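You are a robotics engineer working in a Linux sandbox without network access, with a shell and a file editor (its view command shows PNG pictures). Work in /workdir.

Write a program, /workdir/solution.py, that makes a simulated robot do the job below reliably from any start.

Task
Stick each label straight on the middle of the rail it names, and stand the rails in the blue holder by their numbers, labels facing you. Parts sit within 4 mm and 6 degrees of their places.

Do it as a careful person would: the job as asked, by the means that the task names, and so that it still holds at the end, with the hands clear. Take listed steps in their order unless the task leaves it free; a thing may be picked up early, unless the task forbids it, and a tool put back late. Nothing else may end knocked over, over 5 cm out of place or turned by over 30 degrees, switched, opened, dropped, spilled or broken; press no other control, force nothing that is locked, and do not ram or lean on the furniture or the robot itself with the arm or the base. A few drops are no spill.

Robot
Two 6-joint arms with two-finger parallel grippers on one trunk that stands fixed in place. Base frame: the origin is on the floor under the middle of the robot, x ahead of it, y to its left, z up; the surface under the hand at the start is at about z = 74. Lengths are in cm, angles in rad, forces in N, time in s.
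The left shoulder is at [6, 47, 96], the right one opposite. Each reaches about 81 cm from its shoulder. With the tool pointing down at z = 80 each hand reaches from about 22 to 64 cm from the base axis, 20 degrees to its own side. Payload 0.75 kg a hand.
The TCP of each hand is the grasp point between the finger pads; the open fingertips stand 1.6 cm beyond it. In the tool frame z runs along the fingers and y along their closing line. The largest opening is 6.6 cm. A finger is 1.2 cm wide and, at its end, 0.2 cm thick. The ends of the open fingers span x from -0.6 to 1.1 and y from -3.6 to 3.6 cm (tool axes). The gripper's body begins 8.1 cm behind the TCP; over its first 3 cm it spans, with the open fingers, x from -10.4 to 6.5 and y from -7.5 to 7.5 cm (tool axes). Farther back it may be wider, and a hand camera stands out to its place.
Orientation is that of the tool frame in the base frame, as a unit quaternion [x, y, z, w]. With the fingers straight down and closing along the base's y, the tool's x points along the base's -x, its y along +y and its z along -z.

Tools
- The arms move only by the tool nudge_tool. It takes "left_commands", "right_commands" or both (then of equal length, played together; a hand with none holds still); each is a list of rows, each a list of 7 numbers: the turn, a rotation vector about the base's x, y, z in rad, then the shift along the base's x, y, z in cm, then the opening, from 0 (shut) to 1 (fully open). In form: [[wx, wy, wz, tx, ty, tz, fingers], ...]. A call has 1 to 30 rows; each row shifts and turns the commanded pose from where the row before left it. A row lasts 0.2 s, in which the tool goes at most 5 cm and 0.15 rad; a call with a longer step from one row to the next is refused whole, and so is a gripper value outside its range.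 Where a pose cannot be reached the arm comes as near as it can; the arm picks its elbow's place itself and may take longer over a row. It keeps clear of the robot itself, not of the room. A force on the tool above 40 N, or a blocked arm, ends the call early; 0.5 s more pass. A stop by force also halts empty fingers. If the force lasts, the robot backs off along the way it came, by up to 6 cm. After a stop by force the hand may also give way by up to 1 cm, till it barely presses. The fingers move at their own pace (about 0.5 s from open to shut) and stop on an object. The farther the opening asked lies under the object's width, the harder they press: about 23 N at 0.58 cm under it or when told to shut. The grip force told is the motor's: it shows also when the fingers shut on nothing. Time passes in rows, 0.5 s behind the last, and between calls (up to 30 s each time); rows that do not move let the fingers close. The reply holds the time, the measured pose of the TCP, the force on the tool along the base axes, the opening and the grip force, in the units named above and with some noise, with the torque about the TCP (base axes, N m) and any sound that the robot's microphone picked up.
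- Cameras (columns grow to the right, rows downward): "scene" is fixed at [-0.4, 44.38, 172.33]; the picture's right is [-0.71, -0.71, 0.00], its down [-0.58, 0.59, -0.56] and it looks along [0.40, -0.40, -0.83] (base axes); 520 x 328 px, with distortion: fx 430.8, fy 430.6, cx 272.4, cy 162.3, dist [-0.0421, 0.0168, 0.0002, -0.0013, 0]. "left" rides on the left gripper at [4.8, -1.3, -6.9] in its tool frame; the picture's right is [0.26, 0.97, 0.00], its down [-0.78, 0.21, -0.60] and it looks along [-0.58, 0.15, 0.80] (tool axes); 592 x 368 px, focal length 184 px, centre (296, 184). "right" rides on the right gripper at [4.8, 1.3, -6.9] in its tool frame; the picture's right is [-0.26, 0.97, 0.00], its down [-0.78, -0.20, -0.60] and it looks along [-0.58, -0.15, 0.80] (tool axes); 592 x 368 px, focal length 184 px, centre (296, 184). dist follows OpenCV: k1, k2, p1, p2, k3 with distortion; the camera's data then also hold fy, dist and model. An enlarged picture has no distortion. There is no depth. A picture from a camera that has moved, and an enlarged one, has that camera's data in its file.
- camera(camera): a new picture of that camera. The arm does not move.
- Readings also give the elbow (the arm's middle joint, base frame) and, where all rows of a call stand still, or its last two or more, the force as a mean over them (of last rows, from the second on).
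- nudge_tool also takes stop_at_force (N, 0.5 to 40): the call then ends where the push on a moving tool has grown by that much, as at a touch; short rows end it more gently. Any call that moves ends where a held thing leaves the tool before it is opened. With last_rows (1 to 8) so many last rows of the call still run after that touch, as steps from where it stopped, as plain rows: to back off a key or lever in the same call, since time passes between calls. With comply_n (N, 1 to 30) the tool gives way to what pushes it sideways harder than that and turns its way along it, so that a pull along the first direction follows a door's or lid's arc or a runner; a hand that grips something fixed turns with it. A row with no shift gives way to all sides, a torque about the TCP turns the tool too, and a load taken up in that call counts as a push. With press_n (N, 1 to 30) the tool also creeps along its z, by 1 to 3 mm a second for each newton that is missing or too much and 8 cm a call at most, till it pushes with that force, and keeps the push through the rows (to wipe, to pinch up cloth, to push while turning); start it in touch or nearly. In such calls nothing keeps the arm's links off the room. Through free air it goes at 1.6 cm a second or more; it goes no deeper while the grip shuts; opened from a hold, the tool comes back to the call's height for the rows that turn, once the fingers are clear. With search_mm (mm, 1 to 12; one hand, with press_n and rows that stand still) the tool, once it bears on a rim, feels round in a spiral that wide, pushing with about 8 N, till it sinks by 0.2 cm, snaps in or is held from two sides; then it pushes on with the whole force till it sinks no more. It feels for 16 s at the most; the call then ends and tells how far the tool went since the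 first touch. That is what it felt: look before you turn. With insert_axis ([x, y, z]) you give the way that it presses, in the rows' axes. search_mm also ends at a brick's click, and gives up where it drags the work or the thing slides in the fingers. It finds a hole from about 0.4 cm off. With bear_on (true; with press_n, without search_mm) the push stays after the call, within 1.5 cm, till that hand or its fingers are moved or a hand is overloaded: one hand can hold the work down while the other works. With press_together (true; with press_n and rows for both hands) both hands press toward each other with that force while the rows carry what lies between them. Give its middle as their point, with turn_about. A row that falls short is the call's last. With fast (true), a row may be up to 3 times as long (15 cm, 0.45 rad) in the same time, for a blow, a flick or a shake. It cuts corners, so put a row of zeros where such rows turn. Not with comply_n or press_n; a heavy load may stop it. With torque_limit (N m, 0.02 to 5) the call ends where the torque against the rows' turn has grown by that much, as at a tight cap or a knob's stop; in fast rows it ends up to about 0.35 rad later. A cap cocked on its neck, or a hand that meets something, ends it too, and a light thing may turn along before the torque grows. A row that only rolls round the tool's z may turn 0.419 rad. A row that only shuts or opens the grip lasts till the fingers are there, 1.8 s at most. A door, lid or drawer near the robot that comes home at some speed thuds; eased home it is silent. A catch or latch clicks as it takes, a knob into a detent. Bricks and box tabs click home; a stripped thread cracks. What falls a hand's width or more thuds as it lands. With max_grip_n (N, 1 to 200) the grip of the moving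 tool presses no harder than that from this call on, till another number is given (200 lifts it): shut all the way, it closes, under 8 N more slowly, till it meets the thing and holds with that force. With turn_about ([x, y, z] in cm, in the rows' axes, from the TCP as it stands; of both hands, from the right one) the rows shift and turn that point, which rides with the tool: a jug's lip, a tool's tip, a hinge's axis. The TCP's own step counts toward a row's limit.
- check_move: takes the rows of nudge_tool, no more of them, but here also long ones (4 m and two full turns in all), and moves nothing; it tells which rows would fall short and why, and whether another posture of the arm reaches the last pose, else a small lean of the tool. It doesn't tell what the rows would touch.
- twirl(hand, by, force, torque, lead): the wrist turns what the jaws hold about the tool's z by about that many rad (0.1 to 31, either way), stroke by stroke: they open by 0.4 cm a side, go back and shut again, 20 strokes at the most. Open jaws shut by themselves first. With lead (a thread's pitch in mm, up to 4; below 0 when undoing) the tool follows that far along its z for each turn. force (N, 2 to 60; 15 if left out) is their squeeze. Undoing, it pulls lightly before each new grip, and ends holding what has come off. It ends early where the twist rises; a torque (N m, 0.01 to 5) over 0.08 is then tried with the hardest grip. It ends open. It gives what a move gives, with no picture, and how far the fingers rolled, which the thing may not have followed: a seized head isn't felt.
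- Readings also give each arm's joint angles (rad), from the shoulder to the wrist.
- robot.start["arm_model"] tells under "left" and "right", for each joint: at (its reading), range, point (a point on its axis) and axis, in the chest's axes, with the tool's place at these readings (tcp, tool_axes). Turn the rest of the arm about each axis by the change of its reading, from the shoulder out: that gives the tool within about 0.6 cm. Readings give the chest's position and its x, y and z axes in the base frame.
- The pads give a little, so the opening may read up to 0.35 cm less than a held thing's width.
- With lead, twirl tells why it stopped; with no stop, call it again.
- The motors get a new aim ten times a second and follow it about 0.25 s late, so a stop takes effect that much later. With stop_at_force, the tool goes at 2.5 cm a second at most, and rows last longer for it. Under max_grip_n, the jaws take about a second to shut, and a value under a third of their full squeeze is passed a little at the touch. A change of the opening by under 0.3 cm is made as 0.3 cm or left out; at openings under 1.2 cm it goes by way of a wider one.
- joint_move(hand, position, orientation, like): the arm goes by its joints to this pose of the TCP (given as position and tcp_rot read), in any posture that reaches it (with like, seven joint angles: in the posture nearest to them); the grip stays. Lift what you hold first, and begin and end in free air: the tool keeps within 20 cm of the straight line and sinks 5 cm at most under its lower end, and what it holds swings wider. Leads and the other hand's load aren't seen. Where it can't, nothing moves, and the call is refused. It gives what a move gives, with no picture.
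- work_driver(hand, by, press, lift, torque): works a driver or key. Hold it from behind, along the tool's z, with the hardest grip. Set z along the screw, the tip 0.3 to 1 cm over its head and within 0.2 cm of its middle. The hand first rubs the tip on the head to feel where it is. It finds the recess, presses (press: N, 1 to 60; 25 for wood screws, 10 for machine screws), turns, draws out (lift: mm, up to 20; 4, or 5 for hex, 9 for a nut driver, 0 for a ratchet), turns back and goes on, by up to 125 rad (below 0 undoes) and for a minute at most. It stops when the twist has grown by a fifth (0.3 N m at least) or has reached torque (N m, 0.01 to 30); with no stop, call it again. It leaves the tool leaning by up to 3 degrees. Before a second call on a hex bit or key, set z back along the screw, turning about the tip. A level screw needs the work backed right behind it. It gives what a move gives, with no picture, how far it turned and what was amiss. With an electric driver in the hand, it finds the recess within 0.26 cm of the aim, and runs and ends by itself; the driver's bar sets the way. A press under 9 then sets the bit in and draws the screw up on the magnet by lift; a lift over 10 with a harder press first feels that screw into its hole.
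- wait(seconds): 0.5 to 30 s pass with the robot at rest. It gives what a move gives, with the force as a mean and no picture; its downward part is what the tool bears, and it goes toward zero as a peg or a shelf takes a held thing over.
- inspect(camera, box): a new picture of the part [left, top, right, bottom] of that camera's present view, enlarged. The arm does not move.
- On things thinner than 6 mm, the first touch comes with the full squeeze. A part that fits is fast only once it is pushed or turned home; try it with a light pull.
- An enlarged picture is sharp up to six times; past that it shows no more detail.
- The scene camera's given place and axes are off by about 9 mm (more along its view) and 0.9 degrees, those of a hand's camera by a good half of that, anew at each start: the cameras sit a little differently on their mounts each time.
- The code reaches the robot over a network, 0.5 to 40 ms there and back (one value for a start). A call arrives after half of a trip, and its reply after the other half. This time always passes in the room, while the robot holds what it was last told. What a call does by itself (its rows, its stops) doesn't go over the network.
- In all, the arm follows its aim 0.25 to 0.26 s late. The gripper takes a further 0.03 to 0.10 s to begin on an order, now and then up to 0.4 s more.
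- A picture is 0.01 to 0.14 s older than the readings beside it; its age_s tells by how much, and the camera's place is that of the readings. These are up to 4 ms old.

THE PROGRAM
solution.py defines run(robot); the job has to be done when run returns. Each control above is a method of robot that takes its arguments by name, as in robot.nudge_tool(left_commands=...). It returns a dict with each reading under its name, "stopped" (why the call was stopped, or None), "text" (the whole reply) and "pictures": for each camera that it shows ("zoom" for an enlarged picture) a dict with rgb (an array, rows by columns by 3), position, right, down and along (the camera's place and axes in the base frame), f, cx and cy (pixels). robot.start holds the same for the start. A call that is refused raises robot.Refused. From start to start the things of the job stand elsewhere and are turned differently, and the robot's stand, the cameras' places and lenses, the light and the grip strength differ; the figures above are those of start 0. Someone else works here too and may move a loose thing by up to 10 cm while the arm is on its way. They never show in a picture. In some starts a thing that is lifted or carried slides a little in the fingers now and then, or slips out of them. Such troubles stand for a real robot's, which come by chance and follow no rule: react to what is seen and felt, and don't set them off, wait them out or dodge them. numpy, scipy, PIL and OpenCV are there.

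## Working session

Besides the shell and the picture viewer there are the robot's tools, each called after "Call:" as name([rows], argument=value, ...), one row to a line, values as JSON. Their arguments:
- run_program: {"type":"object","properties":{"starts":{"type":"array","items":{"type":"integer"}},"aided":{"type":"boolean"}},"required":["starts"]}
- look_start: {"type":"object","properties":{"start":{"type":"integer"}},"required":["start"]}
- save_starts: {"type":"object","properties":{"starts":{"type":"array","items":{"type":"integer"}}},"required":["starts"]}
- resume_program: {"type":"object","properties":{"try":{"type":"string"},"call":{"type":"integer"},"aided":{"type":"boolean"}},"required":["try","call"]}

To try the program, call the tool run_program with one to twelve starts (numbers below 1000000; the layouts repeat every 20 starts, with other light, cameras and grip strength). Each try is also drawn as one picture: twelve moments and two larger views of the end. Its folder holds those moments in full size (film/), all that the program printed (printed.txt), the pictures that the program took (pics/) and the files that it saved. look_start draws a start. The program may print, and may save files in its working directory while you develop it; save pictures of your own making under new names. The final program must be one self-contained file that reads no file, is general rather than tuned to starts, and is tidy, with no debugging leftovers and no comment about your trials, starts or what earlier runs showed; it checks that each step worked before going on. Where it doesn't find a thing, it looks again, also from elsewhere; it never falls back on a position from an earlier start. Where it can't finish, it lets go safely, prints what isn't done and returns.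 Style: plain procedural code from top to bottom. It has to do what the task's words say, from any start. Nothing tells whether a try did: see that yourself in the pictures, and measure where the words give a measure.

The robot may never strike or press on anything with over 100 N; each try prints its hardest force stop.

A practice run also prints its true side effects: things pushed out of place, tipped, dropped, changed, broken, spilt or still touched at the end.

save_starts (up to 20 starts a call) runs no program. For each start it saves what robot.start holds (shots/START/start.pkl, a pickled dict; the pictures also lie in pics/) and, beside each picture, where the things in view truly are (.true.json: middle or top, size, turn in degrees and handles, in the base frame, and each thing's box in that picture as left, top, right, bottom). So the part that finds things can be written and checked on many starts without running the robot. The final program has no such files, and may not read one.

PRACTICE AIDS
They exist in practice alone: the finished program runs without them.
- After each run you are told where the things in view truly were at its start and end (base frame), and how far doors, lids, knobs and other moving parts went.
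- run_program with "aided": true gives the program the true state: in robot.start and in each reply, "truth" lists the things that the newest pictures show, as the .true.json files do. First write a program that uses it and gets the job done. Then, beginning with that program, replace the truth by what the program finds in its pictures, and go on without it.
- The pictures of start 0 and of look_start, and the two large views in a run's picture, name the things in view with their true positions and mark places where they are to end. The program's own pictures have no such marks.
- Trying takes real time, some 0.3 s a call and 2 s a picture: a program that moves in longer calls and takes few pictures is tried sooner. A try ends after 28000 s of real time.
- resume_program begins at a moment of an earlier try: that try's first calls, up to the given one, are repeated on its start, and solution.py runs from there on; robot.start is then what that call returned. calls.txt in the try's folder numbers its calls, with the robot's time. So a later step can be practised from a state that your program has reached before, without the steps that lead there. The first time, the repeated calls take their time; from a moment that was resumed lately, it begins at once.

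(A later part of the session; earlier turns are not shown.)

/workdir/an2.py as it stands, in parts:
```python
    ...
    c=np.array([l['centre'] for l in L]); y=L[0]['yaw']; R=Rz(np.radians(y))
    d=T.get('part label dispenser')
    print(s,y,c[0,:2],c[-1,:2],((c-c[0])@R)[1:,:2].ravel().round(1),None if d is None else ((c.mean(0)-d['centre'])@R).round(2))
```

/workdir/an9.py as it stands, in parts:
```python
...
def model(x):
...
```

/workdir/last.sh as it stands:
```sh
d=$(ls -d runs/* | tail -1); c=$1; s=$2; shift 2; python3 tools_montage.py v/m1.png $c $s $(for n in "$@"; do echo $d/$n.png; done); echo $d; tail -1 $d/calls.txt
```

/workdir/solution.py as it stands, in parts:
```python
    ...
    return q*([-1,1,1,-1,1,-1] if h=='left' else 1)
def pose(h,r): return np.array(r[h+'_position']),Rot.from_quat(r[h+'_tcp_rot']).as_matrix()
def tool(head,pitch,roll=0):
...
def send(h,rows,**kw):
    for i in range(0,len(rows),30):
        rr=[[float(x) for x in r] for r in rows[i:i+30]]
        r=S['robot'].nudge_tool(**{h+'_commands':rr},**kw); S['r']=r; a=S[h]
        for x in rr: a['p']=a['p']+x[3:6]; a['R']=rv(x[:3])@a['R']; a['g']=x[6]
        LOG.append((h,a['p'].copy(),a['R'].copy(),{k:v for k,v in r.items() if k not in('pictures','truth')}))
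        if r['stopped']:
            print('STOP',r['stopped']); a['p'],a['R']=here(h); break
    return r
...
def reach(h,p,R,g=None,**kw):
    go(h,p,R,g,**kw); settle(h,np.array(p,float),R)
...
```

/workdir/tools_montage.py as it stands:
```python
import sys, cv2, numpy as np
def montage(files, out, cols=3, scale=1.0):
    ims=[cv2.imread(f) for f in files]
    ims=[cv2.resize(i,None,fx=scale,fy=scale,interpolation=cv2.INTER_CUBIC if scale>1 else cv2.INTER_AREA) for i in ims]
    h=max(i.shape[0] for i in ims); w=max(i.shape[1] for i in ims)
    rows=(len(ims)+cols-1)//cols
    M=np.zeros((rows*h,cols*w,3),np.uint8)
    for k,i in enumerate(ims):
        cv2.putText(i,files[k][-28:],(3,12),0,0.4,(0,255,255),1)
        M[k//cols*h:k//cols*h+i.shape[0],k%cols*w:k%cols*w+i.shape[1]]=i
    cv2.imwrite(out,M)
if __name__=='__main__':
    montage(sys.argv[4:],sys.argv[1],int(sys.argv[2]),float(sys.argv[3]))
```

View /workdir/v/m1.png

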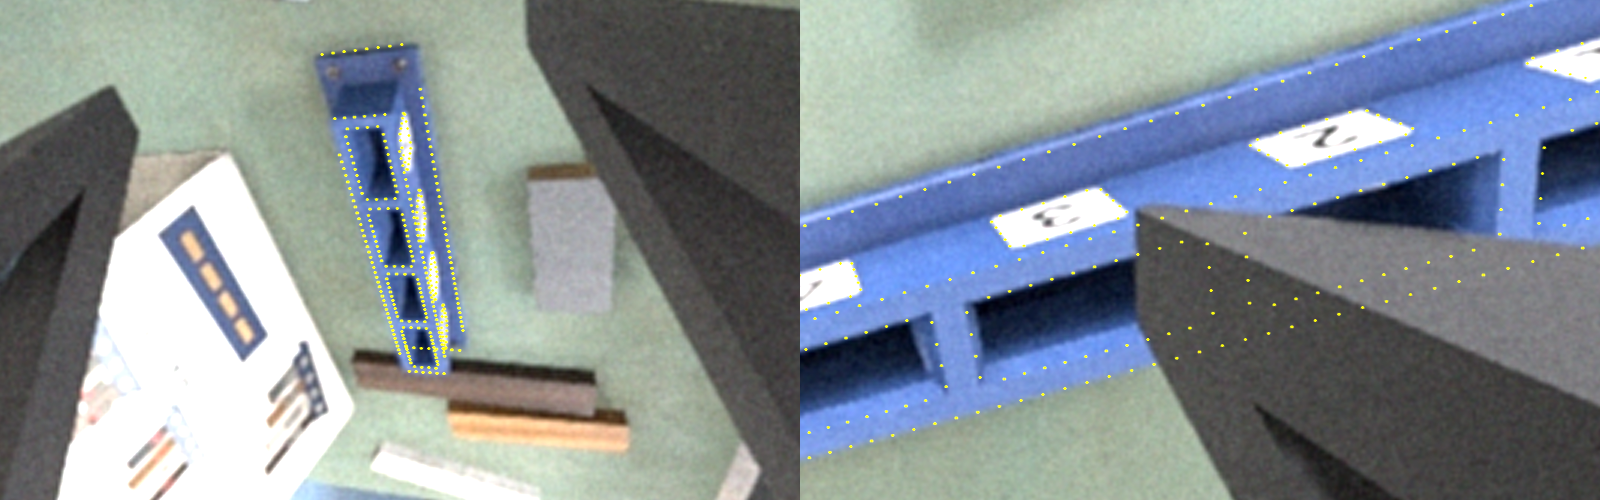

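```bash
cd /workdir; mkdir -p src; cat > src/a_base.py <<'E'
"""Label the four rails and stand them in the blue holder.

Lengths are in cm and poses are 4 x 4 matrices in the base frame.  The arms' readings are off by
some degrees, so one Kalman filter learns each arm's joint offsets and camera mount together with
the places of the things, from the edges that the hand cameras see.
"""
import cv2
import numpy as np

S = {}          # the robot, its last readings and all that has been learnt so far
HANDS = ("left", "right")


class Trouble(Exception):
    """A step did not work."""


# ---------------------------------------------------------------- geometry

inv = np.linalg.inv
norm = np.linalg.norm
rad = np.radians


def unit(v):
    return np.array(v, float) / norm(v)


def wrap(angle):
    return (angle + np.pi) % (2 * np.pi) - np.pi


def turn(vector):
    return cv2.Rodrigues(np.array(vector, float))[0]


def turn_vector(R):
    v = np.array([R[2, 1] - R[1, 2], R[0, 2] - R[2, 0], R[1, 0] - R[0, 1]]) / 2
    sine, cosine = norm(v), (np.trace(R) - 1) / 2
    if cosine < -0.99:
        return cv2.Rodrigues(R)[0].ravel()
    return v * (np.arctan2(sine, cosine) / sine if sine > 1e-9 else 1)


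def frame(R=np.eye(3), p=(0, 0, 0)):
    T = np.eye(4)
    T[:3, :3], T[:3, 3] = R, p
    return T


def shift(x=0, y=0, z=0):
    return frame(p=(x, y, z))


def about_x(a):
    c, s = np.cos(a), np.sin(a)
    return np.array([[1, 0, 0, 0], [0, c, -s, 0], [0, s, c, 0], [0, 0, 0, 1.0]])


def about_y(a):
    c, s = np.cos(a), np.sin(a)
    return np.array([[c, 0, s, 0], [0, 1, 0, 0], [-s, 0, c, 0], [0, 0, 0, 1.0]])


def about_z(a):
    c, s = np.cos(a), np.sin(a)
    return np.array([[c, -s, 0, 0], [s, c, 0, 0], [0, 0, 1, 0], [0, 0, 0, 1.0]])


def apply(T, points):
    return np.asarray(points, float) @ T[:3, :3].T + T[:3, 3]


def small_move(d):
    return frame(turn(d[3:]), d[:3])


def difference(A, B):
    """The shift and turn, in the axes of A, that lead from A to B."""
    D = inv(A) @ B
    return np.r_[D[:3, 3], turn_vector(D[:3, :3])]


def between(A, B, share):
    return A @ small_move(difference(A, B) * share)


def pointing(heading, pitch, roll=0):
    """Fingers along a heading, pitched below the level; at roll 0 the camera is underneath."""
    return about_z(heading) @ about_y(np.pi / 2 + pitch) @ about_z(roll)


def yaw_of(v):
    return np.arctan2(v[1], v[0])


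# ---------------------------------------------------------------- the arms

SHOULDER = {"left": np.array([6.0, 47.0, 96.0]), "right": np.array([6.0, -47.0, 96.0])}
UPPER_ARM, ELBOW_BEND, FOREARM, HAND = 30.585, 0.19595, 30.0, 19.97
JOINT_RANGE = np.array([[-3.05, -1.81, 0.04, -3.05, -1.83, -3.05], [3.05, 1.22, 3.1, 3.05, 2.19, 3.05]])
FRICTION_LAG = np.array([0.0025, 0.011, 0.0075, 0.004, 0.006, 0.003])
FULL_GAP = 6.6
TIP = np.array([0.36, 0.0, 1.5])       # middle of the shut fingertips in the tool frame


def forward(hand, q):
    a, b = q[1] + ELBOW_BEND, q[1] + q[2]
    wrist = shift(UPPER_ARM * np.sin(a) + FOREARM * np.sin(b), 0, UPPER_ARM * np.cos(a) + FOREARM * np.cos(b))
    return (shift(*SHOULDER[hand]) @ about_z(q[0]) @ wrist @ about_y(b) @ about_z(q[3])
            @ about_y(q[4]) @ about_z(q[5]) @ shift(z=HAND))


def inverse(hand, T):
    """Joint angles with the elbow up and the wrist bent down; None where the arm is too short."""
    wrist = T[:3, 3] - HAND * T[:3, 2] - SHOULDER[hand]
    d = norm(wrist)
    if not 2 < d < UPPER_ARM + FOREARM - 0.01:
        return None
    waist, lean = yaw_of(wrist), np.arccos(wrist[2] / d)
    a = lean - np.arccos((UPPER_ARM ** 2 + d * d - FOREARM ** 2) / (2 * UPPER_ARM * d))
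    b = lean + np.arccos((FOREARM ** 2 + d * d - UPPER_ARM ** 2) / (2 * FOREARM * d))
    M = (about_z(waist) @ about_y(b)).T[:3, :3] @ T[:3, :3]
    return np.array([waist, a - ELBOW_BEND, b - a + ELBOW_BEND, np.arctan2(M[1, 2], M[0, 2]),
                     np.arccos(np.clip(M[2, 2], -1, 1)), np.arctan2(M[2, 1], -M[2, 0])])


def joints(hand):
    q = np.array(S["reading"][hand + "_joint angles"])[[0, 1, 3, 4, 5, 6]]
    return q * [-1, 1, 1, -1, 1, -1] if hand == "left" else q


def gap(hand):
    return S["reading"][hand + "_finger_gap"]


def joint_errors(hand, q, x=None):
    """True minus read joint angles: fixed offsets, and a sag that grows with the reach."""
    e = value(hand, x)
    a, b = np.sin(q[1] + ELBOW_BEND), np.sin(q[1] + q[2])
    return e[:6] + [0, e[6] * (a + b - 1.2), e[7] * (b - 0.9), 0, 0, 0]


def tool_pose(hand):
    q = joints(hand)
    return forward(hand, q + joint_errors(hand, q))


def joints_for(hand, T):
    """What the joints have to read for the tool to be truly at T; None if out of reach."""
    q = inverse(hand, T)
    if q is None:
        return None
    q = q - joint_errors(hand, q)
    return q if (q > JOINT_RANGE[0]).all() and (q < JOINT_RANGE[1]).all() else None


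# ---------------------------------------------------------------- the filter

def add_unknown(name, mean, spread):
    """Enter an unknown in the filter, or forget what was known of it."""
    if name not in S["index"]:
        n = len(S["x"])
        S["index"][name] = slice(n, n + len(mean))
        S["x"], S["P"] = np.pad(S["x"], (0, len(mean))), np.pad(S["P"], (0, len(mean)))
    i = S["index"][name]
    S["x"][i] = mean
    S["P"][i, :] = S["P"][:, i] = 0
    S["P"][i, i] = np.diag(np.square(spread))


def value(name, x=None):
    return (S["x"] if x is None else x)[S["index"][name]]


def sensitivity(pose_of, names):
    """A pose as the filter expects it, and how it changes with the named unknowns."""
    T, H = pose_of(S["x"]), np.zeros((6, len(S["x"])))
    for name in names:
        for k in range(S["index"][name].start, S["index"][name].stop):
            x = S["x"].copy()
            x[k] += 1e-4
            H[:, k] = difference(T, pose_of(x)) / 1e-4
    return T, H


def learn(H, residual, noise, gate=60):
    """One Kalman update; a measurement that is too far from the expected is left out."""
    weight = inv(H @ S["P"] @ H.T + noise)
    if residual @ weight @ residual > gate:
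        return False
    gain = S["P"] @ H.T @ weight
    S["x"] = S["x"] + gain @ residual
    P = S["P"] - gain @ H @ S["P"]
    S["P"] = (P + P.T) / 2
    return True


# ---------------------------------------------------------------- moving

def play(hand, rows, **options):
    for k in range(0, len(rows), 30):
        part = [[float(v) for v in row] for row in rows[k:k + 30]]
        S["reading"] = S["robot"].nudge_tool(**{hand + "_commands": part}, **options)
        if S["reading"]["stopped"]:
            return False
    return True


def rows_along(hand, path, step=4.5):
    """Rows that follow a path of joint angles."""
    rows = []
    for q0, q1 in zip(path, path[1:]):
        for n in range(1, 200):
            poses = [forward(hand, q0 + (q1 - q0) * k / n) for k in range(n + 1)]
            part = np.array([np.r_[turn_vector(B[:3, :3] @ A[:3, :3].T), B[:3, 3] - A[:3, 3], S["grip"][hand]]
                             for A, B in zip(poses, poses[1:])])
            if (norm(part[:, :3], axis=1).max() < 0.14 and norm(part[:, 3:6], axis=1).max() < step
                    and np.abs(q1 - q0).max() / n < 0.2):
                break
        rows += list(part)
    return rows


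def follow(hand, path, step=4.5, **options):
    """Lead the joints along a path; each one's command runs ahead by what friction holds back."""
    start, lag, before = joints(hand), S["lag"][hand], S["lead"][hand]
    commands, lead, last = [start + before], before, start
    for q in path:
        moves = np.abs(q - last) > 0.0011
        lead = np.where(moves, np.sign(q - last) * lag, lead)
        last = np.where(moves, q, last)
        commands.append(last + lead)
    done = play(hand, rows_along(hand, commands, step), **options)
    S["lead"][hand] = np.clip(commands[-1] - joints(hand), -lag, lag) if done else np.zeros(6)
    return done


def settle(hand, q, within=0.1, tries=4, **options):
    for _ in range(tries):
        d = difference(forward(hand, joints(hand)), forward(hand, q))
        if norm(d[:3]) < within and norm(d[3:]) < within / 8:
            break
        follow(hand, [q], **options)


def line(hand, poses, step=3.0):
    """Joint path on which the tool goes straight from pose to pose; None if it can't."""
    path = []
    for A, B in zip(poses, poses[1:]):
        d = difference(A, B)
        n = int(max(norm(d[:3]) / step, norm(d[3:]) / 0.12)) + 1
        path += [joints_for(hand, between(A, B, k / n)) for k in range(1, n + 1)]
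    if any(q is None for q in path) or (len(path) > 1 and np.abs(np.diff(path, axis=0)).max() > 1):
        return None
    return path


def slide(hand, *poses, step=3.0, within=0.1, **options):
    """Go in straight lines through the poses, and settle on the last unless within is None."""
    path = line(hand, [tool_pose(hand), *poses], step)
    if path is None:
        raise Trouble(f"the {hand} arm can't reach")
    done = follow(hand, path, **options)
    if done and within:
        settle(hand, path[-1], within)
    return done


def set_grip(hand, opening, **options):
    S["grip"][hand] = opening / FULL_GAP
    play(hand, [[0] * 6 + [S["grip"][hand]]], **options)
E
cat > src/b_see.py <<'E'


# ---------------------------------------------------------------- edges in pictures

FINGER_EDGES = [((0.83, 0.16, 1.6), (1.67, 1.9, -2.5), 20), ((0.85, 0.01, 1.5), (-0.124, 0, 1.47), 8),
                ((-0.124, 0, 1.47), (-1.718, 0.434, -2.995), 20)]
FINGER_HULLS = [[(0.85, 0, 1.55), (0.83, 0.16, 1.6), (-0.15, 0, 1.5), (1.67, 1.9, -2.5), (1.65, 0.4, -2.5),
                 (-3.05, 0.8, -6.7), (-3.05, 3, -6.7), (2.05, 2.8, -4.5)],
                [(1.65, 0.4, -2.5), (1.75, 2.4, -2.7), (2.65, 0.5, -3.6), (2.65, 2.4, -3.6), (2.95, 0.6, -4.4),
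                 (2.95, 2.5, -4.4), (2.75, 0.7, -6), (2.75, 2.7, -6), (-1.25, 0.7, -6.7), (-1.25, 3, -6.7)]]


def camera_frame(picture):
    U, _, V = np.linalg.svd(np.stack([picture["right"], picture["down"], picture["along"]], 1))
    return frame(U @ V, picture["position"])


def look(hand, box=None):
    """A picture of the hand's camera, or an enlarged part of its view."""
    if box is None:
        picture = S["robot"].camera(camera=hand)["pictures"][hand]
    else:
        picture = S["robot"].inspect(camera=hand, box=[int(v) for v in box])["pictures"]["zoom"]
    q = joints(hand)
    view = dict(picture, hand=hand, q=q, gap=gap(hand),
                read=camera_frame(picture) @ inv(S["mount"][hand]) @ inv(forward(hand, q)),
                light=cv2.GaussianBlur(picture["rgb"].astype(np.float32), (0, 0), 0.7) + 12)
    view["hidden"] = finger_mask(view)
    return view


def mount(hand, x=None):
    e = value(hand + " camera", x)
    return S["mount"][hand] @ small_move(e)


def camera_pose(view, x=None):
    hand, q = view["hand"], view["q"]
    return view["read"] @ forward(hand, q + joint_errors(hand, q, x)) @ mount(hand, x)


def pixels(view, points):
    """Where points given in the camera's axes appear."""
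    depth = np.maximum(points[..., 2:], 0.5)
    return view["f"] * points[..., :2] / depth + [view["cx"] - 0.5, view["cy"] - 0.5]


def sample(image, uv, outside=None):
    uv = uv.astype(np.float32)
    border = cv2.BORDER_REPLICATE if outside is None else cv2.BORDER_CONSTANT
    return cv2.remap(image, uv[..., 0], uv[..., 1], cv2.INTER_LINEAR, borderMode=border, borderValue=outside or 0)


def on_finger(points, side, opening):
    return (np.array(points, float) + [0, opening / 2, 0]) * [1, side, 1]


def cover(view, mask, points, grow=0):
    """Paint the outline of points given in the camera's axes into a mask."""
    hull = cv2.convexHull(np.clip(pixels(view, points), -20000, 20000).astype(np.int32))
    cv2.fillConvexPoly(mask, hull, 1)
    if grow:
        cv2.polylines(mask, [hull], True, 1, int(2 * grow * view["f"] / 184) + 1)


def finger_mask(view):
    mask = np.zeros(view["rgb"].shape[:2], np.uint8)
    for side in (1, -1):
        for hull in FINGER_HULLS:
            cover(view, mask, apply(inv(mount(view["hand"])), on_finger(hull, side, view["gap"])), 2.5)
    return mask


def edge(a, b, inside, sign, count):
    """Points on an edge; each row: place, direction, way to the inside, +1 / -1 / 0 for a
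    brighter / darker / unknown inside."""
    a, b = np.array(a, float), np.array(b, float)
    along = unit(b - a)
    inward = unit(inside - a - ((inside - a) @ along) * along)
    return np.array([np.r_[a + (b - a) * (k + 0.5) / count, along, inward, sign] for k in range(count)])


def outline(corners, sign, spacing=0.25, sides=(0, 1, 2, 3)):
    C = np.array(corners, float)
    return np.vstack([edge(C[k], C[(k + 1) % 4], C.mean(0), sign, max(2, int(norm(C[k] - C[(k + 1) % 4]) / spacing)))
                      for k in sides])


def rectangle(x0, x1, y0, y1, z=0):
    return [(x0, y0, z), (x1, y0, z), (x1, y1, z), (x0, y1, z)]


def moved(model, T):
    return np.c_[apply(T, model[:, :3]), model[:, 3:6] @ T[:3, :3].T, model[:, 6:9] @ T[:3, :3].T, model[:, 9]]


def find_edges(view, model, T, radius, hidden):
    """The strongest edge across each model point: its place, normal, weight, and if it's in sight."""
    points = apply(T, model[:, :3])
    uv = pixels(view, points)
    along = pixels(view, apply(T, model[:, :3] + 0.01 * model[:, 3:6])) - uv
    along /= norm(along, axis=1)[:, None] + 1e-9
    normal = np.c_[-along[:, 1], along[:, 0]]
    inward = pixels(view, apply(T, model[:, :3] + 0.01 * model[:, 6:9])) - uv
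    normal *= np.where((inward * normal).sum(1) < 0, -1, 1)[:, None]
    s = np.arange(-radius - 1, radius + 1.01, 0.5)
    across = uv[:, None] + s[None, :, None] * normal[:, None]
    profile = sum(sample(view["light"], across + k * along[:, None]) for k in (-1.5, 0, 1.5)) / 3
    slope, s = (profile[:, 4:] - profile[:, :-4]) / profile.mean(1, keepdims=True), s[2:-2]
    strength = np.where(model[:, 9:] * slope.mean(2) < 0, 0, np.sqrt((slope ** 2).mean(2)))
    low, mid, high = strength[:, :-2], strength[:, 1:-1], strength[:, 2:]
    peaks = np.sqrt(mid) * (mid >= np.maximum(low, high)) * (1 - 0.4 * (s[1:-1] / radius) ** 2)
    best = (np.arange(len(model)), peaks.argmax(1))
    low, mid, high = low[best], mid[best], high[best]
    offset = s[1:-1][best[1]] + 0.25 * np.clip((low - high) / np.minimum(low - 2 * mid + high, -1e-6), -1, 1)
    found = uv + offset[:, None] * normal
    size = np.array(view["rgb"].shape[1::-1])
    seen = (uv > 2).all(1) & (uv < size - 3).all(1) & (points[:, 2] > 1)
    if hidden is not None:
        seen &= sample(hidden, np.stack([uv, found], 1)).max(1) == 0
    return found, normal, seen * (peaks[best] > 0) * np.clip((mid - 0.025) / 0.08, 0, 1), seen


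def fit_edges(view, model, expected, spread, radii, hidden, start=None):
    """The pose, in the camera's axes, that lays the model on the picture's edges.  spread is the
    covariance of the expected pose."""
    T, stiffness = (expected if start is None else start), inv(spread)
    for radius in radii:
        found, normal, weight, seen = find_edges(view, model, T, radius, hidden)
        for share in (0.6, 0.4, 0.3, 0.25):
            points = apply(T, model[:, :3])
            error = ((pixels(view, points) - found) * normal).sum(1)
            depth = np.maximum(points[:, 2:], 0.5)
            slope = (np.c_[normal, -(normal * points[:, :2]).sum(1) / depth[:, 0]] * view["f"] / depth) @ T[:3, :3]
            J = np.c_[slope, np.cross(model[:, :3], slope)]
            scale = max(0.7, radius * share)
            w = weight / (1 + (error / scale) ** 2) ** 2 / (4 * scale ** 2)
            information = J.T @ (J * w[:, None])
            T = T @ small_move(-np.linalg.solve(information + stiffness,
                                                J.T @ (w * error) + stiffness @ difference(expected, T)))
    good = (weight > 0.2) & (np.abs(error) < 1.2)
    return dict(pose=T, information=information, good=good, seen=seen, count=good.sum(),
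                share=good.sum() / max(seen.sum(), 1))


def search_edges(view, model, expected, spread, hidden):
    """Like fit_edges, but from several first guesses where the expected pose is vague."""
    points = model[::7, :3]
    uv = pixels(view, apply(expected, points))
    inside = (uv > 0).all(1) & (uv < view["rgb"].shape[1::-1]).all(1)
    root, chance = np.linalg.cholesky(spread), np.random.default_rng(0)
    guesses = [expected @ small_move(root @ chance.normal(size=6)) for _ in range(24)]
    blur = np.mean([norm(pixels(view, apply(T, points)) - uv, axis=1)[inside].mean() for T in guesses]
                   ) if inside.any() else 0
    radii = [r for r in (12, 8, 5) if r < 2.5 * blur + 3] + [3, 2, 2]
    best = fit_edges(view, model, expected, 4 * spread, radii, hidden)
    for T in guesses[:int(np.clip(2 * blur - 6, 0, 24))]:
        if best["share"] > 0.85 and best["count"] > 40:
            break
        best = max(best, fit_edges(view, model, expected, 4 * spread, radii, hidden, T), key=lambda f: f["count"])
    return best


def measure(view, model, pose_of, names, hidden, slack=(0.05, 0.003), least=(30, 0.55)):
    """Find a model near where the filter expects it in the picture, and learn from that."""
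    expected, H = sensitivity(pose_of, names)
    floor = np.diag(np.repeat(slack, 3) ** 2)
    found = search_edges(view, model, expected, H @ S["P"] @ H.T + 4 * floor, hidden)
    noise = inv(found["information"] + np.diag([0.01] * 3 + [1] * 3)) + floor
    found["ok"] = (found["count"] >= least[0] and found["share"] >= least[1]
                   and learn(H, difference(expected, found["pose"]), noise))
    return found


def fingers_model(opening):
    return np.vstack([edge(*on_finger([a, b, (0.15, 0.6, -0.6)], side, opening), -1, count)[1:-1]
                      for side in (1, -1) for a, b, count in FINGER_EDGES])


def measure_fingers(view):
    hand = view["hand"]
    return measure(view, fingers_model(view["gap"]), lambda x: inv(mount(hand, x)), [hand + " camera"],
                   None, (0.015, 0.002), (50, 0.6))["ok"]


# ---------------------------------------------------------------- the things

RAIL_LENGTH = {"walnut": 24.0, "white": 21.0, "oak": 18.0, "grey": 15.0}
RAIL_WIDTH, RAIL_THICKNESS = 5.5, 1.8
LABEL_PITCH, DISPENSER_HEIGHT, PLATE_EDGE = 6.0, 7.55, -0.6
POCKET_PITCH, HOLDER_HEIGHT = 7.17, 4.8
LABEL_MODEL = np.vstack([outline(rectangle(-2, 2, -3, 3), 1), outline(rectangle(-0.07, 1.75, 1.07, 2.78), -1)])


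def place(name, x=None):
    """Frame of a thing on the table: x to its right, y along it or away from its front."""
    px, py, yaw = value(name, x)
    height = DISPENSER_HEIGHT if name == "dispenser" else 0 if name == "holder" else RAIL_THICKNESS / 2
    return shift(px, py, value("table", x)[0] + height) @ about_z(yaw)


def label_slot(k):
    return shift((k - 1.5) * LABEL_PITCH)


def dispenser_model(slots):
    return np.vstack([moved(LABEL_MODEL, label_slot(k)) for k in slots])


def measure_thing(view, name, model, hidden=None, **options):
    hand = view["hand"]
    return measure(view, model, lambda x: inv(camera_pose(view, x)) @ place(name, x),
                   [hand, hand + " camera", name, "table"], view["hidden"] if hidden is None else hidden, **options)


def begin(robot):
    S.clear()
    S.update(robot=robot, reading=robot.start, x=np.zeros(0), P=np.zeros((0, 0)), index={},
             grip={}, lag={}, lead={}, mount={})
    add_unknown("table", [74.0], [0.15])
    for hand in HANDS:
        S["grip"][hand], S["lag"][hand], S["lead"][hand] = 1.0, FRICTION_LAG.copy(), np.zeros(6)
        S["mount"][hand] = inv(forward(hand, joints(hand))) @ camera_frame(robot.start["pictures"][hand])
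        add_unknown(hand, np.zeros(8), [0.008, 0.012, 0.012, 0.03, 0.025, 0.05, 0.004, 0.006])
        add_unknown(hand + " camera", np.zeros(6), [0.3, 0.3, 0.7, 0.008, 0.008, 0.008])
E
cat > src/dev.py <<'E'


# ---- development helpers
import pickle
np.set_printoptions(precision=3,suppress=True,linewidth=170)
def proj(pic,P):
    d=np.atleast_2d(P)-pic['position']; z=d@pic['along']
    return np.stack([pic['f']*(d@pic['right'])/z+pic['cx'],pic['f']*(d@pic['down'])/z+pic['cy']],-1)
VIEWS={}
def keep(n,v,model=None,found=None):
    im=v['rgb'][...,::-1].copy()
    if model is not None:
        for j,u in enumerate(pixels(v,apply(found['pose'],model[:,:3]))):
            col=(0,255,0) if found['good'][j] else (0,0,255) if found['seen'][j] else (255,0,0)
            if np.abs(u).max()<3000: cv2.circle(im,tuple(int(x) for x in u*16),12,col,-1,cv2.LINE_AA,4)
    cv2.imwrite(n+'.png',im); VIEWS[n]={k:a for k,a in v.items() if k not in('light',)}; VIEWS[n]['x']=S['x'].copy()
    return v
def zoom_scene(n,P,half=28):
    if 'scenepic' not in S: S['scenepic']=S['robot'].camera(camera='scene')['pictures']['scene']
    u,v=proj(S['scenepic'],P)[0]; r=S['robot'].inspect(camera='scene',box=[int(b) for b in [max(0,u-half*1.58),max(0,v-half),min(520,u+half*1.58),min(328,v+half)]])
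    keep(n,r['pictures']['zoom']); return r
def truth(name,r=None):
    for t in (r or S['reading']).get('truth',[]):
        if t['name']==name: return t
def show(n,h='right'):
    r=S['reading']; print(n,r['time'],tool_pose(h)[:3,3],r[h+'_ft_force'],'gap',r[h+'_finger_gap'],r[h+'_grip_force'],joints(h),r['stopped'] or '',{k:v for k,v in r.items() if 'sound' in k or 'short' in k or 'heard' in k} or '')
def dump():
    pickle.dump({k:v for k,v in S.items() if k not in('robot','reading')},open('state.pkl','wb')); pickle.dump(VIEWS,open('views.pkl','wb'))
def restore(robot,path):
    S.clear(); S.update(pickle.load(open(f'/workdir/runs/{path}/state.pkl','rb'))); S['robot']=robot; S['reading']=robot.start
    if 'right_position' not in robot.start: S['reading']=robot.wait(seconds=.5)
def swing(h,T,within=.3):
    q=joints_for(h,T); follow(h,[q]); settle(h,q,within)
def calib_aided(robot,h='right'):
    c=np.array([truth(n+' rail label',robot.start)['centre'] for n in('white','grey','walnut','oak')]); yaw=rad(truth('oak rail label',robot.start)['yaw'])
    m=c.mean(0); add_unknown('dispenser',[m[0],m[1],yaw],[.5,.5,.02]); M=dispenser_model(range(4))
    for k,(hd,pt,ro,d) in enumerate(((0,95,0,14),(35,70,0,14),(-35,75,90,14),(10,75,90,9))):
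        R=pointing(yaw+np.pi/2+rad(hd),rad(pt),rad(ro)); T=shift(*m)@R@shift(-2,0,-d)
        swing(h,T,1)
        if k<2:
            set_grip(h,(6.6,3.5)[k]); print('fingers',measure_fingers(look(h,[148,92,444,276])),value(h+' camera'))
        v=look(h); f=measure_thing(v,'dispenser',M); keep(f'c{k}',v,M,f); print(f['ok'],f['count'],f['share'].round(2),np.degrees(value(h)),value('dispenser')-[m[0],m[1],yaw],value('table'))
E
cat > exp.py <<'E'
def run(robot):
    begin(robot); h='right'
    try:
        calib_aided(robot)
        T0=tool_pose(h); rng=np.random.default_rng(0)
        for k in range(16):
            T=T0@small_move(rng.uniform(-1,1,6)*np.array([1,1,1,.02,.02,.02])*(1.5 if k<8 else .3)); q=joints_for(h,T); out=[]
            for i in range(4):
                follow(h,[q]); out.append(norm(tool_pose(h)[:3,3]-T[:3,3]))
                if i==0: e=(q-joints(h))*1000
            print(np.array(out).round(2),e.round(0),((q-joints(h))*1000).round(0))
    finally: dump()
E
cat > mk.sh <<'E'
cd /workdir; cat src/[a-z]_*.py src/dev.py exp.py > solution.py; python3 -m py_compile solution.py
E
bash mk.sh
```

```text
(no output)
```

Call:
run_program(starts=[15], aided=true)

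```text
start 15: the program ran to its end; ended at 58 s after 76 calls; force stops 0; side effects: none; picture: runs/007_start15/film.png
truly, at the start (base frame, cm): walnut rail middle [38.2, 10.9, 74.9], turned -69.0 degrees; walnut rail label middle [53.5, -46.1, 81.6], turned -85.0 degrees; white rail middle [52.8, 35.5, 74.9], turned -64.0 degrees; white rail label middle [52.4, -34.1, 81.6], turned -85.0 degrees; oak rail middle [46.0, 22.5, 74.9], turned -88.0 degrees; oak rail label middle [54.0, -52.0, 81.6], turned -85.0 degrees; grey rail middle [35.9, -14.4, 74.9], turned 74.0 degrees; grey rail label middle [52.9, -40.1, 81.6], turned -85.0 degrees; part label dispenser middle [57.3, -42.7, 77.7], turned -85.0 degrees; spare band roll middle [40.0, -98.5, 75.1], turned -90.0 degrees
truly, at the end (base frame, cm): walnut rail middle [38.2, 10.9, 74.9], turned -69.0 degrees; walnut rail label middle [53.5, -46.1, 81.6], turned -85.0 degrees; white rail middle [52.8, 35.5, 74.9], turned -64.0 degrees; white rail label middle [52.4, -34.1, 81.6], turned -85.0 degrees; oak rail middle [46.0, 22.5, 74.9], turned -88.0 degrees; oak rail label middle [54.0, -52.0, 81.6], turned -85.0 degrees; grey rail middle [35.9, -14.4, 74.9], turned 74.0 degrees; grey rail label middle [52.9, -40.1, 81.6], turned -85.0 degrees; part label dispenser middle [57.3, -42.7, 77.7], turned -85.0 degrees; label roll box middle [83.0, -54.0, 77.5], turned -85.0 degrees
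fingers True [ 0.309  0.244  0.403 -0.004  0.001  0.007]
True 421 0.99 [ 0.215  0.175  0.058 -1.294  0.124 -3.791  0.01   0.001] [-0.118 -0.153 -0.013] [74.003]
fingers True [ 0.311  0.246  0.405 -0.004  0.001  0.007]
True 396 0.98 [ 0.217  0.308 -0.116 -1.411  0.758 -4.242  0.033  0.014] [-0.407 -0.285 -0.005] [74.011]
True 300 0.99 [ 0.194  0.26  -0.008 -1.387  0.724 -4.515  0.031  0.011] [-0.409 -0.29  -0.002] [73.992]
True 307 0.99 [ 0.171  0.274 -0.012 -1.356  0.636 -4.671  0.013  0.034] [-0.353 -0.273  0.001] [73.984]
[0.22 0.22 0.15 0.19] [ 5. -5.  1. -6.  1.  4.] [-0.  7. -6. -3.  1.  6.]
[0.32 0.25 0.22 0.22] [ -6.   6. -10.   3.   3.  -9.] [ 2. -5.  7.  1. -1.  5.]
[0.07 0.16 0.04 0.15] [-1.  1.  2.  6. -5. -9.] [ 2.  3. -0. -3. -7.  5.]
[0.24 0.09 0.25 0.17] [ 2. -6.  5.  5. -9. -2.] [ 1.  3. -9.  0.  9.  2.]
[0.2  0.08 0.09 0.19] [ -4.   9. -10.   5.   8.  -5.] [  0.  -3.   2.   9.   3. -11.]
[0.22 0.15 0.25 0.15] [ 1. -8. 10.  5. -6.  1.] [-1.  1.  2. -5. -5.  1.]
[0.2  0.24 0.27 0.33] [ -3.   7. -11.   0.  10.  -7.] [-1. -6. -3.  0. 10. -2.]
[0.24 0.14 0.12 0.12] [ 3. -2.  8. -2. -5.  6.] [-0.  4. -4.  5.  2. -1.]
[0.13 0.17 0.09 0.15] [ 0. -2. -1.  1.  0. -7.] [ 0. -1. -1.  4. -3. -6.]
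[0.12 0.09 0.13 0.15] [-2. -1.  1. -3.  0.  7.] [-2.  3. -1. -1. -2. -2.]
[0.05 0.1  0.16 0.12] [ 1. -2.  1. -3. -1. -4.] [ 1.  1.  1. -4.  1.  3.]
[0.21 0.17 0.09 0.19] [-1.  6. -3. -3.  1. -1.] [ 1. -1.  6.  5. -3. -3.]
[0.21 0.13 0.16 0.19] [ 1.  1.  4. -1. -2.  2.] [ 1. -5.  2.  4.  1. -4.]
[0.09 0.12 0.24 0.06] [-1.  1. -0. -4.  0.  3.] [-1.  3. -2.  3.  2. -2.]
[0.15 0.31 0.09 0.18] [ 3.  3. -1. -3. -4.  2.] [-1. -3.  2. -2. -8.  2.]
[0.11 0.17 0.15 0.26] [  3.  -1.   5.  -5. -12.   1.] [-4. -1. -5.  4.  2. -4.]
```

```bash
cd /workdir; cat > exp.py <<'E'
def run(robot):
    begin(robot); h='right'; L=[]
    swing(h,shift(40,-35,90)@pointing(0,rad(70),rad(90)))
    q0=joints(h); c=q0.copy()
    def step(d,rows=1):
        nonlocal c
        play(h,rows_along(h,[c,c+d])+[[0]*6+[1]]*(rows-1)); c=c+d; L.append(np.r_[c-q0,joints(h)-q0,S['reading'][h+'_ft_force'],S['reading'][h+'_torque']])
    for d,n in((.002,16),(-.002,24),(.002,16),(0,5)):
        for k in range(n): step(np.ones(6)*d*[1,1,-1,1,1,1])
    rng=np.random.default_rng(0)
    for k in range(40): step(np.ones(6)*rng.uniform(-.025,.025)*[1,1,-1,1,1,1]-(c-q0))
    np.save('L.npy',np.array(L))
E
bash mk.sh
```

```text
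(no output)
```

Call:
run_program(starts=[15])

```text
start 15: the program ran to its end; ended at 77 s after 102 calls; force stops 0; side effects: none; picture: runs/008_start15/film.png
truly, at the start (base frame, cm): walnut rail middle [38.2, 10.9, 74.9], turned -69.0 degrees; walnut rail label middle [53.5, -46.1, 81.6], turned -85.0 degrees; white rail middle [52.8, 35.5, 74.9], turned -64.0 degrees; white rail label middle [52.4, -34.1, 81.6], turned -85.0 degrees; oak rail middle [46.0, 22.5, 74.9], turned -88.0 degrees; oak rail label middle [54.0, -52.0, 81.6], turned -85.0 degrees; grey rail middle [35.9, -14.4, 74.9], turned 74.0 degrees; grey rail label middle [52.9, -40.1, 81.6], turned -85.0 degrees; part label dispenser middle [57.3, -42.7, 77.7], turned -85.0 degrees; spare band roll middle [40.0, -98.5, 75.1], turned -90.0 degrees
truly, at the end (base frame, cm): walnut rail middle [38.2, 10.9, 74.9], turned -69.0 degrees; walnut rail label middle [53.5, -46.1, 81.6], turned -85.0 degrees; white rail middle [52.8, 35.5, 74.9], turned -64.0 degrees; white rail label middle [52.4, -34.1, 81.6], turned -85.0 degrees; oak rail middle [46.0, 22.5, 74.9], turned -88.0 degrees; oak rail label middle [54.0, -52.0, 81.6], turned -85.0 degrees; grey rail middle [35.9, -14.4, 74.9], turned 74.0 degrees; grey rail label middle [52.9, -40.1, 81.6], turned -85.0 degrees; part label dispenser middle [57.3, -42.7, 77.7], turned -85.0 degrees
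```

```bash
cd /workdir; python3 - <<'E'
import numpy as np,cv2,glob
L=np.load(sorted(glob.glob('runs/*'))[-1]+'/L.npy'); im=np.full((780,1500,3),255,np.uint8)
for j in range(6):
    ox,oy=j%2*750+20,j//2*260+130
    for col,c in((j,(0,0,255)),(6+j,(255,0,0))):
        p=np.c_[ox+np.arange(len(L))*7,oy-L[:,col]*3500].astype(np.int32); cv2.polylines(im,[p],False,c,1,cv2.LINE_AA)
        for a in p: cv2.circle(im,tuple(map(int,a)),2,c,-1)
    cv2.putText(im,f'j{j}',(ox,oy-100),0,.6,0)
cv2.imwrite('v/m1.png',im)
E
```

```text
(no output)
```

View /workdir/v/m1.png

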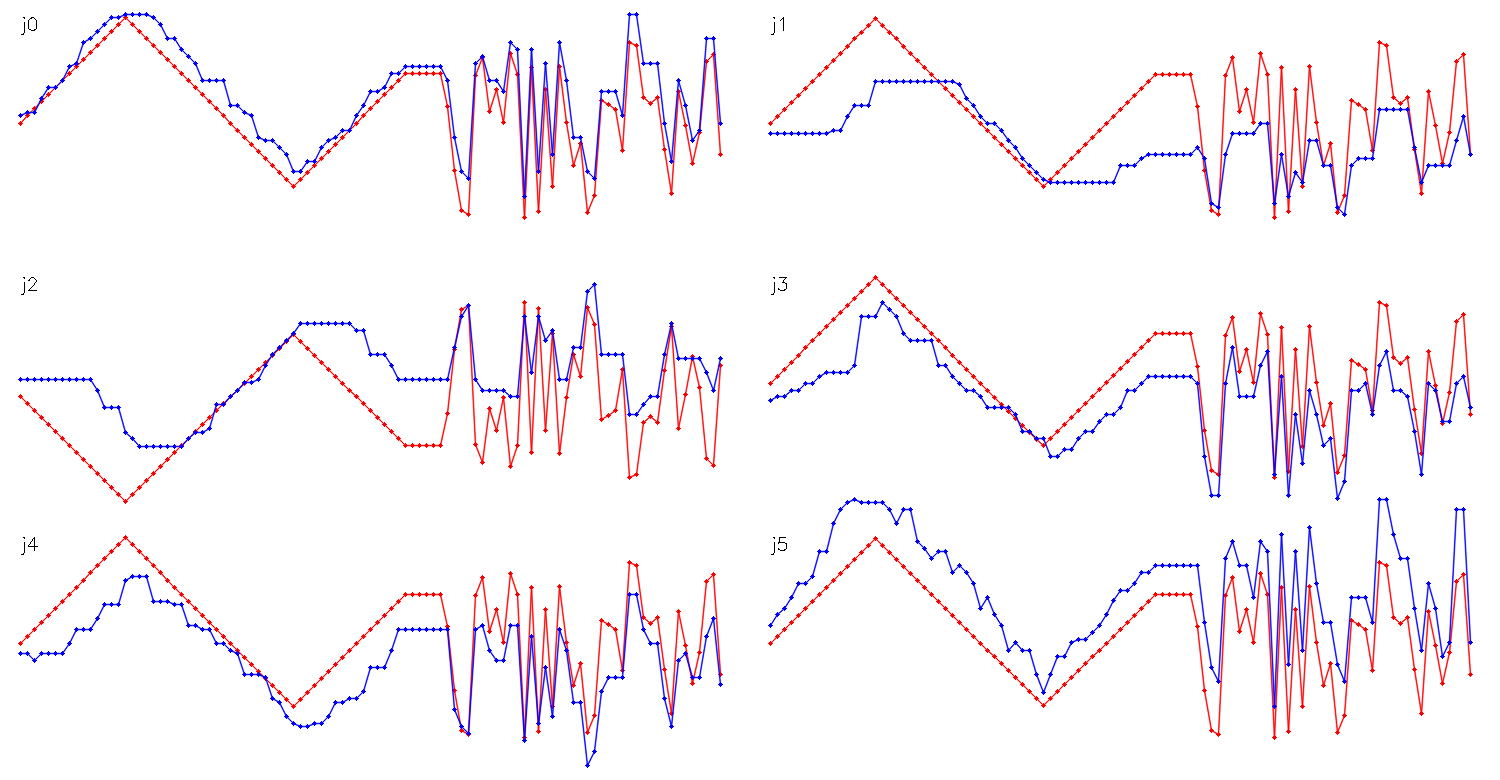

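```bash
cd /workdir; python3 - <<'E'
s=open('src/a_base.py').read()
a=s.index('def follow('); b=s.index('def line(')
s=s[:a]+'''def follow(hand, path, step=4.5, **options):
    """Lead the joints along a path; each one's command runs ahead by what friction holds back."""
    start, lag, before = joints(hand), S["lag"][hand], S["lead"][hand]
    commands, last = [start + before], start
    for q in path:
        moves = np.abs(q - last) > 0.0016
        lead = 0.85 * lag * np.sign(q - last) * moves
        last = np.where(moves, q, last)
        commands.append(last + lead)
    done = play(hand, rows_along(hand, commands, step), **options)
    S["lead"][hand] = np.clip(commands[-1] - joints(hand), -lag, lag) if done else np.zeros(6)
    return done


def settle(hand, q, within=0.1, tries=8):
    """Each move ends a little off by chance: try again till the tool is near enough."""
    for k in range(tries):
        d = difference(forward(hand, joints(hand)), forward(hand, q))
        if norm(d[:3]) < within * (1 + k / tries) and norm(d[3:]) < 0.01 + within / 15:
            break
        follow(hand, [q])
    S.setdefault("tries", []).append(k)


'''+s[b:]
open('src/a_base.py','w').write(s)
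E
cat >> src/dev.py <<'E'
def lower_tip(k,y,z,pitch,g=None,x=0,head=0):
    g=gap('right') if g is None else g
    return place('dispenser')@label_slot(k)@shift(x,y,z)@pointing(np.pi/2+rad(head),rad(pitch),np.pi/2)@shift(*-(TIP-[0,g/2,0]))
def both(n,P=None):
    keep(n,look('right',[196,90,376,202])); zoom_scene(n+'s',apply(tool_pose('right'),TIP) if P is None else P,20)
E
cat > exp.py <<'E'
def run(robot):
    begin(robot); h='right'
    try:
        calib_aided(robot); c=(place('dispenser')@label_slot(0))[:3,3]
        set_grip(h,2.6); swing(h,lower_tip(0,-4.5,4,65))
        v=look(h); M=dispenser_model(range(4)); f=measure_thing(v,'dispenser',M); print(f['ok'],f['count'])
        slide(h,lower_tip(0,-3.8,-.5,65)); both('e0',c); show('e0')
        print('calls0'); robot.wait(seconds=.5)
        for k,(y,z) in enumerate([(-2.75,-.5),(-2.6,.3),(-2.0,.8),(-1.4,.3),(-1.,0)]):
            slide(h,lower_tip(0,y,z,65),within=.15); both(f'e{k+1}',c); show(k)
        print(S['tries'])
    finally: dump()
E
bash mk.sh
```

```text
(no output)
```

Call:
run_program(starts=[15], aided=true)

```text
start 15: the program ran to its end; ended at 30 s after 48 calls; force stops 0; side effects: none; picture: runs/009_start15/film.png
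truly, at the start (base frame, cm): walnut rail middle [38.2, 10.9, 74.9], turned -69.0 degrees; walnut rail label middle [53.5, -46.1, 81.6], turned -85.0 degrees; white rail middle [52.8, 35.5, 74.9], turned -64.0 degrees; white rail label middle [52.4, -34.1, 81.6], turned -85.0 degrees; oak rail middle [46.0, 22.5, 74.9], turned -88.0 degrees; oak rail label middle [54.0, -52.0, 81.6], turned -85.0 degrees; grey rail middle [35.9, -14.4, 74.9], turned 74.0 degrees; grey rail label middle [52.9, -40.1, 81.6], turned -85.0 degrees; part label dispenser middle [57.3, -42.7, 77.7], turned -85.0 degrees; spare band roll middle [40.0, -98.5, 75.1], turned -90.0 degrees
truly, at the end (base frame, cm): walnut rail middle [38.2, 10.9, 74.9], turned -69.0 degrees; walnut rail label middle [53.5, -46.1, 81.6], turned -85.0 degrees; white rail middle [52.8, 35.5, 74.9], turned -64.0 degrees; white rail label middle [55.5, -33.8, 81.5], turned -88.0 degrees; oak rail middle [46.0, 22.5, 74.9], turned -88.0 degrees; oak rail label middle [54.0, -52.0, 81.6], turned -85.0 degrees; grey rail middle [35.9, -14.4, 74.9], turned 74.0 degrees; grey rail label middle [52.9, -40.1, 81.6], turned -85.0 degrees; part label dispenser middle [57.3, -42.7, 77.7], turned -85.0 degrees; label roll box middle [83.0, -54.0, 77.5], turned -85.0 degrees; labelling leaflet middle [73.0, 2.5, 87.3], turned -94.0 degrees
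fingers True [ 0.309  0.244  0.403 -0.004  0.001  0.007]
True 419 0.99 [ 0.213  0.181  0.064 -1.277  0.088 -3.804  0.011  0.002] [-0.102 -0.148 -0.013] [74.005]
fingers True [ 0.311  0.247  0.404 -0.004  0.001  0.007]
True 397 0.98 [ 0.217  0.311 -0.106 -1.4    0.739 -4.267  0.032  0.013] [-0.401 -0.284 -0.005] [74.014]
True 301 1.0 [ 0.194  0.268 -0.026 -1.382  0.742 -4.483  0.04   0.008] [-0.407 -0.284 -0.002] [74.]
True 304 0.99 [ 0.184  0.266 -0.017 -1.385  0.683 -4.606  0.038  0.028] [-0.373 -0.284  0.   ] [73.992]
True 226
e0 16.0 [ 48.773 -35.069  82.857] [-3.4, -0.5, 1.0] gap 2.59 0.1 [ 0.312  0.321  2.047 -0.257  0.342  2.124]  
calls0
0 18.5 [ 49.918 -34.854  83.023] [-6.9, -1.0, -0.4] gap 2.62 0.7 [ 0.307  0.346  1.993 -0.223  0.375  2.084]  
1 21.4 [ 49.993 -34.952  83.746] [7.3, 2.5, -2.5] gap 2.59 0.0 [ 0.305  0.33   1.988 -0.215  0.394  2.072]  
2 23.1 [ 50.606 -34.98   84.34 ] [-5.0, -1.3, 1.9] gap 2.59 0.1 [ 0.298  0.33   1.962 -0.19   0.415  2.049]  
3 26.2 [ 51.206 -34.851  83.723] [4.5, 0.9, -0.5] gap 2.59 0.1 [ 0.297  0.358  1.943 -0.197  0.403  2.053]  
4 30.0 [ 51.678 -34.668  83.565] [2.1, 1.2, -0.4] gap 2.59 0.0 [ 0.297  0.374  1.922 -0.19   0.408  2.044]  
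[0, 0, 0, 0, 0, 1, 1, 3, 1, 3, 4]
```

```bash
cd /workdir; bash last.sh 4 0.7 e0 e0s e1 e1s e2 e2s e3 e3s e4 e4s e5 e5s
```

```text
runs/009_start15
48 30.0 s inspect
```

View /workdir/v/m1.png

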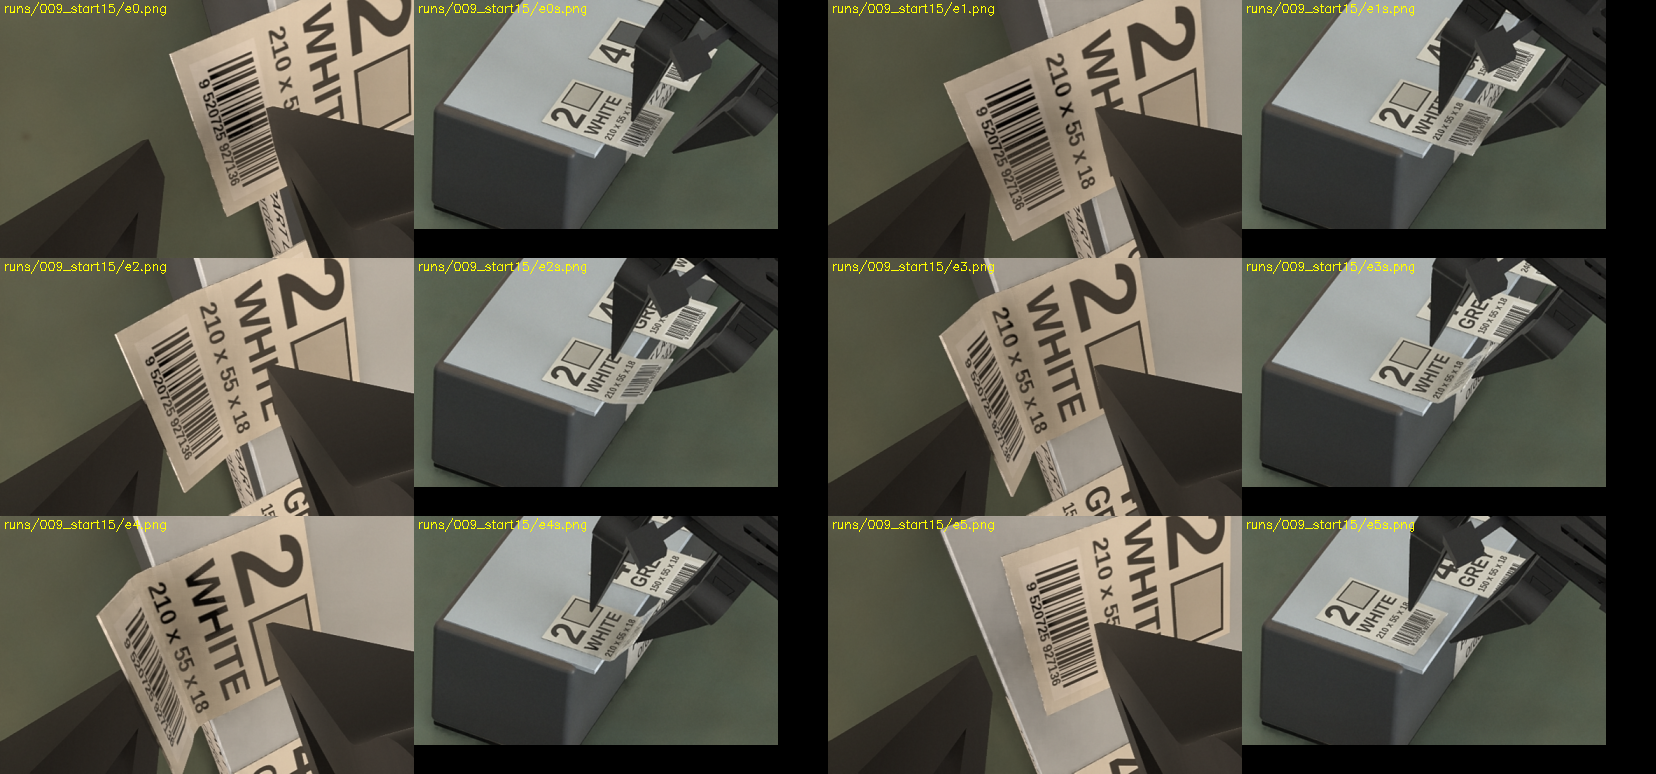

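```bash
cd /workdir; cat > exp.py <<'E'
def run(robot):
    begin(robot); h='right'
    try:
        calib_aided(robot); c=(place('dispenser')@label_slot(0))[:3,3]; D=place('dispenser')
        set_grip(h,2.6); swing(h,lower_tip(0,-4.5,4,65))
        v=look(h); M=dispenser_model(range(4)); f=measure_thing(v,'dispenser',M); print(f['ok'],f['count'])
        slide(h,lower_tip(0,-3.8,-.5,65)); slide(h,lower_tip(0,-2.75,-.5,65)); slide(h,lower_tip(0,-2.65,.3,65))
        play(h,[[0]*6+[g/6.6] for g in(2.2,1.8,1.4,1.,.5,0)]); set_grip(h,0); both('e0',c); show('shut'); 
        def tr():
            t=truth('white rail label',robot.wait(seconds=.5)); print(t and (apply(inv(D@label_slot(0)),t['centre']),apply(inv(tool_pose(h)),t['centre']),t['yaw'],t['tilt'],t['size'],t['foot_top_z']))
        tr()
        for k,(y,z) in enumerate([(-1.2,2),(-.5,3.5),(.3,5.),(0,9)]):
            slide(h,lower_tip(0,y,z,65),within=None); both(f'e{k+1}'); show(k); tr()
        keep('e5',look(h))
        print(S['tries'])
    finally: dump()
E
bash mk.sh
```

```text
(no output)
```

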